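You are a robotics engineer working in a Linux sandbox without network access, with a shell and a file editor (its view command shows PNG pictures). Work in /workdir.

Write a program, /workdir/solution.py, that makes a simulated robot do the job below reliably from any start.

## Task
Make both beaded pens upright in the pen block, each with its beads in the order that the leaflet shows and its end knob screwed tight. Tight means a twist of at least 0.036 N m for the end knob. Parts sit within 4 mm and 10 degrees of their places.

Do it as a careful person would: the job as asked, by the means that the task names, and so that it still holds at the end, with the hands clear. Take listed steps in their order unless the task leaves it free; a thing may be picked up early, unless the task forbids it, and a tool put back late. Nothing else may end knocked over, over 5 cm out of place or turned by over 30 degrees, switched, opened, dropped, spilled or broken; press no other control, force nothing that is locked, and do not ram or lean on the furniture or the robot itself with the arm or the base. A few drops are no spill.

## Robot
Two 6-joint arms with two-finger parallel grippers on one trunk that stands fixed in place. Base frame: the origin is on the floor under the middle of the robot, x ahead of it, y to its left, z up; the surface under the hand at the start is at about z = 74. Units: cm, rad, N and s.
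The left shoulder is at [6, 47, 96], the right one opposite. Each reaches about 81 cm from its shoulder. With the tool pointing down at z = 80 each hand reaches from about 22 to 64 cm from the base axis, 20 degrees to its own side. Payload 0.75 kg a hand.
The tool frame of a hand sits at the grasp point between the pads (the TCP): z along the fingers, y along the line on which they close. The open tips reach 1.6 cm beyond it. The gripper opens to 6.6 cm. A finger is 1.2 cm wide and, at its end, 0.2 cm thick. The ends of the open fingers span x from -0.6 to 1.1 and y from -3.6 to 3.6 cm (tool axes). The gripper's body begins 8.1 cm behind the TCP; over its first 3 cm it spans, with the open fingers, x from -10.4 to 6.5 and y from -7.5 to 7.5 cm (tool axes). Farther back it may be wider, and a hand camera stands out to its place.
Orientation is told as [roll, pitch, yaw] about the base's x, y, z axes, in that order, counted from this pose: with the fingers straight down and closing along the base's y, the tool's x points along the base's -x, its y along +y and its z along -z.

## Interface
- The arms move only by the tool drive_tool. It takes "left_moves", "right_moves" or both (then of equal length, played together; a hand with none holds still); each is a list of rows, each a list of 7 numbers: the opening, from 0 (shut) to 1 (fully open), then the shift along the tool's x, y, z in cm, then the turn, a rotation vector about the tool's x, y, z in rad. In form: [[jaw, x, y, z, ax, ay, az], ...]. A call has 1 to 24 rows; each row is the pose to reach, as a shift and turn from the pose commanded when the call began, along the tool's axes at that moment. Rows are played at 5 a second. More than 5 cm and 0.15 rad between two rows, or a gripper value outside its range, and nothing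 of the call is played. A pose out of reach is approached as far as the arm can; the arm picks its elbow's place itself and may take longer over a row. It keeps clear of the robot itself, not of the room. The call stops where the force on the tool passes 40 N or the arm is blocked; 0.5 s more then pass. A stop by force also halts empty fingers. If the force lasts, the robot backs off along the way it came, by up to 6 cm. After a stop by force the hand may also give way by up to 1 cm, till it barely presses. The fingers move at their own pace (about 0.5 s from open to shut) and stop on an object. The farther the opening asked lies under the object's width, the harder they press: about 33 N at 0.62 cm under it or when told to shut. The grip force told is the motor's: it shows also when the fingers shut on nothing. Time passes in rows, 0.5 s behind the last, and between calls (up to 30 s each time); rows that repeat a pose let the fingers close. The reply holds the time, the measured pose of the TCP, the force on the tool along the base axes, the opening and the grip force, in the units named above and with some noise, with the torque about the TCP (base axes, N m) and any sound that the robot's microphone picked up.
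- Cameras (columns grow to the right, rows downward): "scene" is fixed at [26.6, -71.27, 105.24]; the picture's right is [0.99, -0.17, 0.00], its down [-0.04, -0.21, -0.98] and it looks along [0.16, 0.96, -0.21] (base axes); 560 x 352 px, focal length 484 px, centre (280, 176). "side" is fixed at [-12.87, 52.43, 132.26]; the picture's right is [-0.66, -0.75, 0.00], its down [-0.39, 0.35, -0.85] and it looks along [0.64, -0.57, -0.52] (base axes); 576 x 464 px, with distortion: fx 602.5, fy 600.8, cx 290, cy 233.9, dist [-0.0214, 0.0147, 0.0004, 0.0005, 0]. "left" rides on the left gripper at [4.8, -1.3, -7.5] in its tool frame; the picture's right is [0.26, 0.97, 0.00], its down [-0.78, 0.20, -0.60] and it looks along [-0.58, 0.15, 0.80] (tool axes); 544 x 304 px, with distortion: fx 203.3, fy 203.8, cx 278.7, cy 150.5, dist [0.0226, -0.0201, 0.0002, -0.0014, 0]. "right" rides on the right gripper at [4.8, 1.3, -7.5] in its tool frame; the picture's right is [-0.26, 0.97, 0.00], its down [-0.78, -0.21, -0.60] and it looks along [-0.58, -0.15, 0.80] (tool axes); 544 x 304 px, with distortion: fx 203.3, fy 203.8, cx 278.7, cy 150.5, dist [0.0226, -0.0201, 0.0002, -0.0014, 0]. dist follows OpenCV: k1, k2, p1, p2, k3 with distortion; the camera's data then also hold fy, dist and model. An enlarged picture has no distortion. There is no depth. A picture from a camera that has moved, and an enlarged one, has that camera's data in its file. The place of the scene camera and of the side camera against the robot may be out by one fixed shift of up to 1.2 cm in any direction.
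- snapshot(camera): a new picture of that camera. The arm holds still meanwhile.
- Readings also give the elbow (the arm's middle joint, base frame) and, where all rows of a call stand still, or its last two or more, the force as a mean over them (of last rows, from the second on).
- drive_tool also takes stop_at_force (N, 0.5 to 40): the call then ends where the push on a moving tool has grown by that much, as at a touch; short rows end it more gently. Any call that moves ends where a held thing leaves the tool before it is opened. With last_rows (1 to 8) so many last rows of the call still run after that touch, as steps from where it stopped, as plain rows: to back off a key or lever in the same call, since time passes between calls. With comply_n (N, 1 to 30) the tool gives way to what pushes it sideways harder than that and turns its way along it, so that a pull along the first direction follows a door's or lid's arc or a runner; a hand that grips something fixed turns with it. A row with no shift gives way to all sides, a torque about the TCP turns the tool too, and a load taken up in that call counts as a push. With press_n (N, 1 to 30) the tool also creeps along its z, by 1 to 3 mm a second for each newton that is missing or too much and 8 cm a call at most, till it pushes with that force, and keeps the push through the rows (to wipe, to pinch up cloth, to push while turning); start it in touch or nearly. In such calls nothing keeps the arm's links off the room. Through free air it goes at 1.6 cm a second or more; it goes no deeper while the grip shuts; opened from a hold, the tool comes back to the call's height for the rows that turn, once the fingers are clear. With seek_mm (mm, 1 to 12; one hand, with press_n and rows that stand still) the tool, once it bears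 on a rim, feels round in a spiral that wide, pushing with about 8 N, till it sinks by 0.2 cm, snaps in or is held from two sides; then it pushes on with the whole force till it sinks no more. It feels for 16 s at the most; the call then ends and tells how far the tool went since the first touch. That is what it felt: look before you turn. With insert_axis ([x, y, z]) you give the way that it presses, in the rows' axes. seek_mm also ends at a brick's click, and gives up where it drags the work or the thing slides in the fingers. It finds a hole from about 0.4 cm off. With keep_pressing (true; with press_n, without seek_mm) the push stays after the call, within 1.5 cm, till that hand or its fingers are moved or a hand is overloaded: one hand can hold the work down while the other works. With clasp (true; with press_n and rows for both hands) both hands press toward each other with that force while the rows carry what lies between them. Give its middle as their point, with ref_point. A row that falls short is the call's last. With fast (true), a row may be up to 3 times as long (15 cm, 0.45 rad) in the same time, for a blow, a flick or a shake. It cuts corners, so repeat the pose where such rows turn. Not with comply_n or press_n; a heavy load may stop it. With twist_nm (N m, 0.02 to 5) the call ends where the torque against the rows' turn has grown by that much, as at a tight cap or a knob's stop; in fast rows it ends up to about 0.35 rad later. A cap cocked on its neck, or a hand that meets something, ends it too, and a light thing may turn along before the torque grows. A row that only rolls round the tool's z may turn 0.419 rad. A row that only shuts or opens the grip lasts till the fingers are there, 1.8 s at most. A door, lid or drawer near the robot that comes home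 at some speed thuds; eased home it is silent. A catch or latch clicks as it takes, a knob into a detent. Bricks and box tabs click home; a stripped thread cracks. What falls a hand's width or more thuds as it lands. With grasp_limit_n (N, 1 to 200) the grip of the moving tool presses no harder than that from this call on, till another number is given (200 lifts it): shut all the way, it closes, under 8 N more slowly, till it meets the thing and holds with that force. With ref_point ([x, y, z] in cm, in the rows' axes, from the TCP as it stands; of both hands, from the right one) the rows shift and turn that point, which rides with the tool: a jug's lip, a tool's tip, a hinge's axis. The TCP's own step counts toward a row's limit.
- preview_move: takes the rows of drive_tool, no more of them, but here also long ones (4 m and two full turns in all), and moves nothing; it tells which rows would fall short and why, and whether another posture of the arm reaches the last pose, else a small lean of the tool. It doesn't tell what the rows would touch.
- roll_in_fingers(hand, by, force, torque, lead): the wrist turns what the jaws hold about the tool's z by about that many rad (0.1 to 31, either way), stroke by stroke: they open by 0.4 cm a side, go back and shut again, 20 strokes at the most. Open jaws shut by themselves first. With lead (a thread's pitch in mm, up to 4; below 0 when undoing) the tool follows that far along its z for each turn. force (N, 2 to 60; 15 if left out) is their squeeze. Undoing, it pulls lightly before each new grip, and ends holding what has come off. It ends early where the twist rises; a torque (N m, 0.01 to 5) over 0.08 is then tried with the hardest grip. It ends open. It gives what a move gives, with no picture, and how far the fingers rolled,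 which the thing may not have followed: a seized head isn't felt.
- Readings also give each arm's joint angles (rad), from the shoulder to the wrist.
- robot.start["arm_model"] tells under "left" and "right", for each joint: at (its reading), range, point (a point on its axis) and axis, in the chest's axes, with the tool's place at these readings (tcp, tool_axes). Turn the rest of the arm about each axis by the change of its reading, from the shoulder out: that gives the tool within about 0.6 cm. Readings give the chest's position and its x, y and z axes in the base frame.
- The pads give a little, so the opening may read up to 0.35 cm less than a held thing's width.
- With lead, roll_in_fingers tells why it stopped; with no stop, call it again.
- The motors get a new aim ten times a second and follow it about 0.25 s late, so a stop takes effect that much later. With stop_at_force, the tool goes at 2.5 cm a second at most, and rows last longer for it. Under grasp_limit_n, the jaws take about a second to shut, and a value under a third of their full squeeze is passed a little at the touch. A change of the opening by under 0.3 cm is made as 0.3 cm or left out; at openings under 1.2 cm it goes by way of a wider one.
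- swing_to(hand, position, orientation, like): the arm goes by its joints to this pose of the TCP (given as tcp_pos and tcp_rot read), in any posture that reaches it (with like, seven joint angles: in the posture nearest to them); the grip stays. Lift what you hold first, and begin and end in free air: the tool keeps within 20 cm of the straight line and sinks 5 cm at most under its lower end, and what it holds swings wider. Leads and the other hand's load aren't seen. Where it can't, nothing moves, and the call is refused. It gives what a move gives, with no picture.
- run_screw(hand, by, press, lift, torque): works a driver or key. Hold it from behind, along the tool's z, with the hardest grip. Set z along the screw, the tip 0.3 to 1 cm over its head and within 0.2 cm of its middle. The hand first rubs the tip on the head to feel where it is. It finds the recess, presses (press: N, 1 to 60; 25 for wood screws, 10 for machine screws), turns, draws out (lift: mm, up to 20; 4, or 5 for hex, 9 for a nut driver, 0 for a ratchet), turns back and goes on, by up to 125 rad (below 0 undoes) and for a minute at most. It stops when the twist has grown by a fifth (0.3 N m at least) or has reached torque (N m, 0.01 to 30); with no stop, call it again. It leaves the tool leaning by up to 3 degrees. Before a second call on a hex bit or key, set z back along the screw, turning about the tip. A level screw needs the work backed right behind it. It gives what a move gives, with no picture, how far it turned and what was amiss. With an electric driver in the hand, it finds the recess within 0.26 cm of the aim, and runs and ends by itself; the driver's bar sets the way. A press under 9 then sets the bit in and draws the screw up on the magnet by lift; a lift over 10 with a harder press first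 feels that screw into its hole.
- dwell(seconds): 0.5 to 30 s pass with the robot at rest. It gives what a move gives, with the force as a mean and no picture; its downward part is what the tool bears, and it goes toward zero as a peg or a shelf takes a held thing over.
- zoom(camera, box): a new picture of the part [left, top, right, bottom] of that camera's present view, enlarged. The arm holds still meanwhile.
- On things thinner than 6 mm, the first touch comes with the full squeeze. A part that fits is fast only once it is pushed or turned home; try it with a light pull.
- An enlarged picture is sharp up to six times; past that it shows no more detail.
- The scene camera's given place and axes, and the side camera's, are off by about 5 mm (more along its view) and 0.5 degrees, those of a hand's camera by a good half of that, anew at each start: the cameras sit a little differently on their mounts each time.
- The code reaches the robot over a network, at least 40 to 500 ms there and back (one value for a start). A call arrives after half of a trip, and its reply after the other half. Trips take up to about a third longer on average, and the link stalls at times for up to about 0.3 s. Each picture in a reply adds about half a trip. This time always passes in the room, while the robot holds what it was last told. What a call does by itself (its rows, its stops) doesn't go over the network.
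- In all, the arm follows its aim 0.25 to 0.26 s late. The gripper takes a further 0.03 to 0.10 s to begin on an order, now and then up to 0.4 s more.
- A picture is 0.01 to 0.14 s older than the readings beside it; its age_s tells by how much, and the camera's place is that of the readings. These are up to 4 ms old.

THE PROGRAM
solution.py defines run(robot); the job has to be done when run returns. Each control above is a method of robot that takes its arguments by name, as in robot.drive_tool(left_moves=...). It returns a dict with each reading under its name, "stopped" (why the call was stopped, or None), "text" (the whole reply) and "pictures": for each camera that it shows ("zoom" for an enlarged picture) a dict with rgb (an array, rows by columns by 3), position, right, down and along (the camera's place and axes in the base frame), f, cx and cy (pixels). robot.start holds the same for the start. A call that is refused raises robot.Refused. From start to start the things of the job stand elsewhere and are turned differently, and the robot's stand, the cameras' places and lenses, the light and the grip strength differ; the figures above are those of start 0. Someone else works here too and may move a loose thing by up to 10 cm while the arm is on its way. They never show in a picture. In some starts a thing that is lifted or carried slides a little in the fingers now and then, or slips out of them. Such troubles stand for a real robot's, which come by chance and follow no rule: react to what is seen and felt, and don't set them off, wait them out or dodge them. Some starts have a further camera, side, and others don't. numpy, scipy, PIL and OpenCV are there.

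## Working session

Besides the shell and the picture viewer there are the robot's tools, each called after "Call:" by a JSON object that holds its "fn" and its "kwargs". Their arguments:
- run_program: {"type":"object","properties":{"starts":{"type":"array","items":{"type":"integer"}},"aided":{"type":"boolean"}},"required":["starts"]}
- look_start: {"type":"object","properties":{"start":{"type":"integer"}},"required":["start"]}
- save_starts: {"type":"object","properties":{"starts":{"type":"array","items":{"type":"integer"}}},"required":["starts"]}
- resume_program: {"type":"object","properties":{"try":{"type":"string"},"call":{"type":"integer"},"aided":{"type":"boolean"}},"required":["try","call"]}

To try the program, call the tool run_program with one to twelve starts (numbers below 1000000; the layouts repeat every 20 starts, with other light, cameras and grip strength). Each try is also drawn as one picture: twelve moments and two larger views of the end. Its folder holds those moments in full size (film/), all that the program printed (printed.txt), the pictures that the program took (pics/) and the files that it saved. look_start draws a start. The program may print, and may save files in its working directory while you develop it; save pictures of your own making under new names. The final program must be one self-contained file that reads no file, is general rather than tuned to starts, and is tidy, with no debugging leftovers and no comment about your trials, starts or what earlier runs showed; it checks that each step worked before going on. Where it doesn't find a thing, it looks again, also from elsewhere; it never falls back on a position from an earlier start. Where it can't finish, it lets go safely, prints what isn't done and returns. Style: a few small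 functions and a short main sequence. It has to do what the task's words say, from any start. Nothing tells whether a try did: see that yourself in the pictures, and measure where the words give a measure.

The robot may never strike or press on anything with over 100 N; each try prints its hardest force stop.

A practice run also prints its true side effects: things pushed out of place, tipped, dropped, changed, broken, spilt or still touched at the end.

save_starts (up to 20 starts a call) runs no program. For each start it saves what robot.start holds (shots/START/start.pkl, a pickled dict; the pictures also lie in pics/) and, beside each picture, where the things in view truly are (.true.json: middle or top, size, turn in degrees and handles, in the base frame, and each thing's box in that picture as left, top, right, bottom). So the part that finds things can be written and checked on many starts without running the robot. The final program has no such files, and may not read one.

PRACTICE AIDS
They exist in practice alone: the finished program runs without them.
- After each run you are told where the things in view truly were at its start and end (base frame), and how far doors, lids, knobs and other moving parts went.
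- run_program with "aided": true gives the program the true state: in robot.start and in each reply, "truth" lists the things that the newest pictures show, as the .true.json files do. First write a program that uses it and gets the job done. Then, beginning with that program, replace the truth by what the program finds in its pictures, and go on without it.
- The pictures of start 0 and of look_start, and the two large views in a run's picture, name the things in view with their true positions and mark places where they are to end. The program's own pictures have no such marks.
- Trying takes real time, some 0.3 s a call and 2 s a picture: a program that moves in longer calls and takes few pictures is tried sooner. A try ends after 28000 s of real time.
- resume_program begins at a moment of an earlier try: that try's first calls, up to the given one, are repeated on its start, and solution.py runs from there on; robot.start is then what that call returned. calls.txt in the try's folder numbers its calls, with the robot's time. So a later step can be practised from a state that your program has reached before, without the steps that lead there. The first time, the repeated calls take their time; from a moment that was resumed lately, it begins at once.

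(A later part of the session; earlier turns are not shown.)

View /workdir/m_last.png

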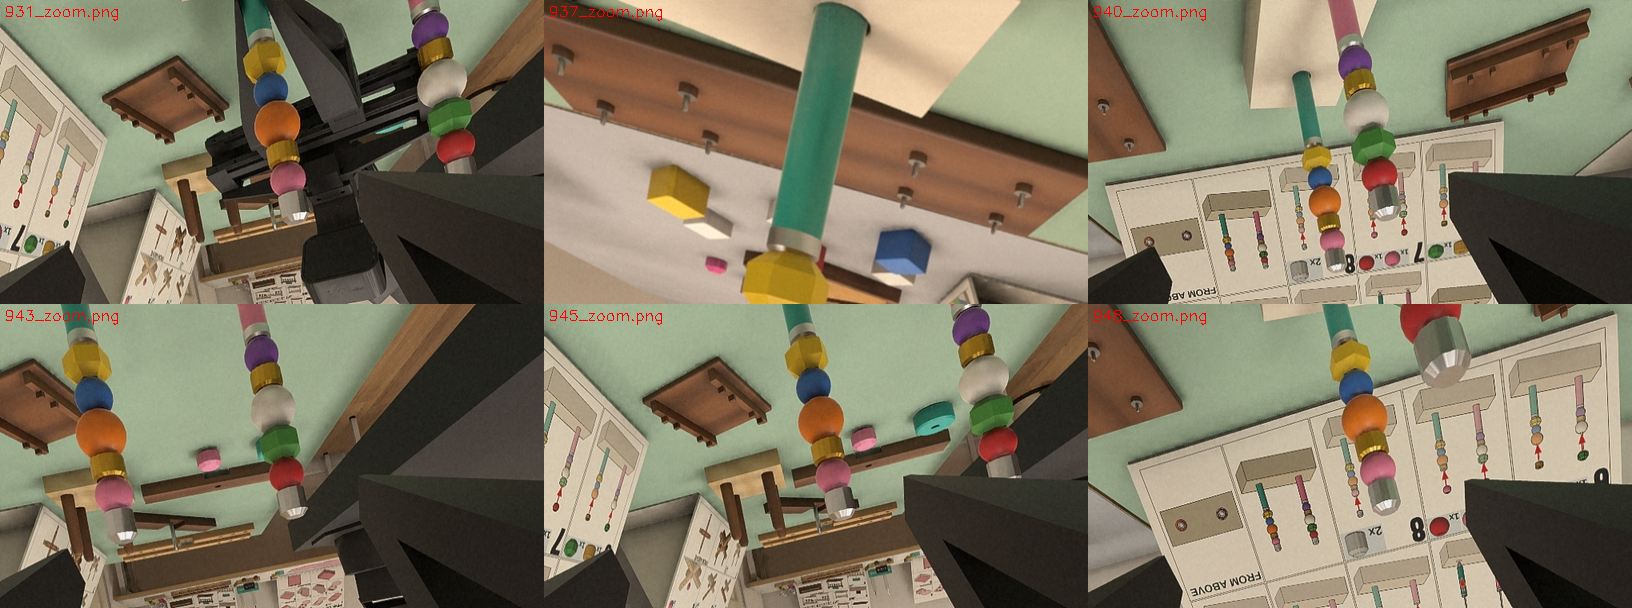

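```bash
cd /workdir; cat > dev/_m3.py <<'E'
import glob, cv2, numpy as np
ims=[]
for d,n in (('074_start89',550),('074_start89',644),('074_start92',588)):
    num=lambda p:int(p.split('/')[-1].split('_')[0])
    f=sorted(glob.glob(f'runs/{d}/pics/*_zoom.png'),key=num)
    for p in [p for p in f if num(p)<n][-4:]+[p for p in f if num(p)>n][:1]:
        im=cv2.resize(cv2.imread(p),(380,212)); cv2.putText(im,d[-2:]+' '+p.split('/')[-1],(4,16),0,.5,(0,0,255),1); ims.append(im)
cv2.imwrite('m_pink.png',np.vstack([np.hstack(ims[i:i+5]) for i in range(0,len(ims),5)]))
E
dev/py dev/_m3.py
```

```text
(no output)
```

View /workdir/m_pink.png

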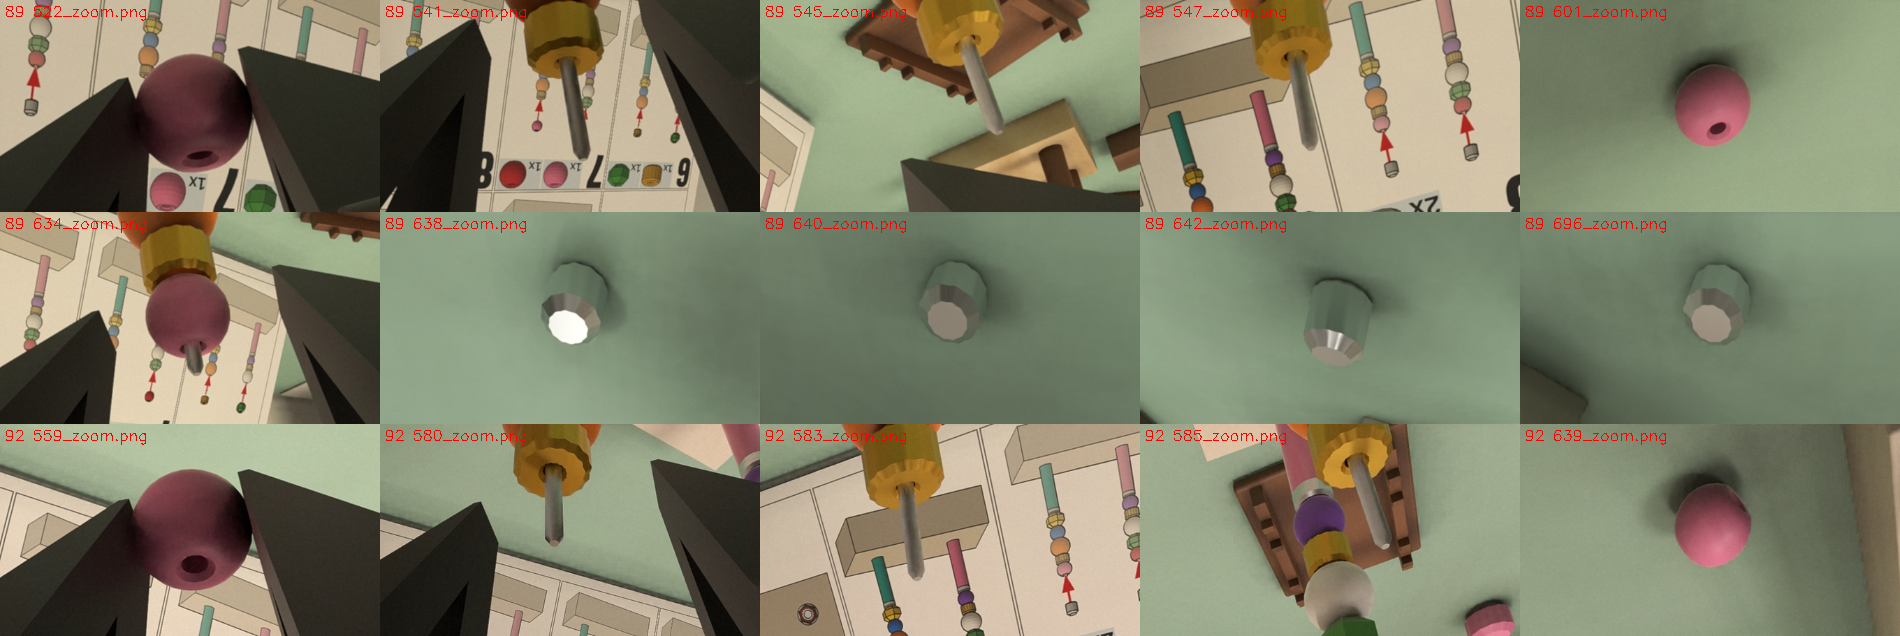

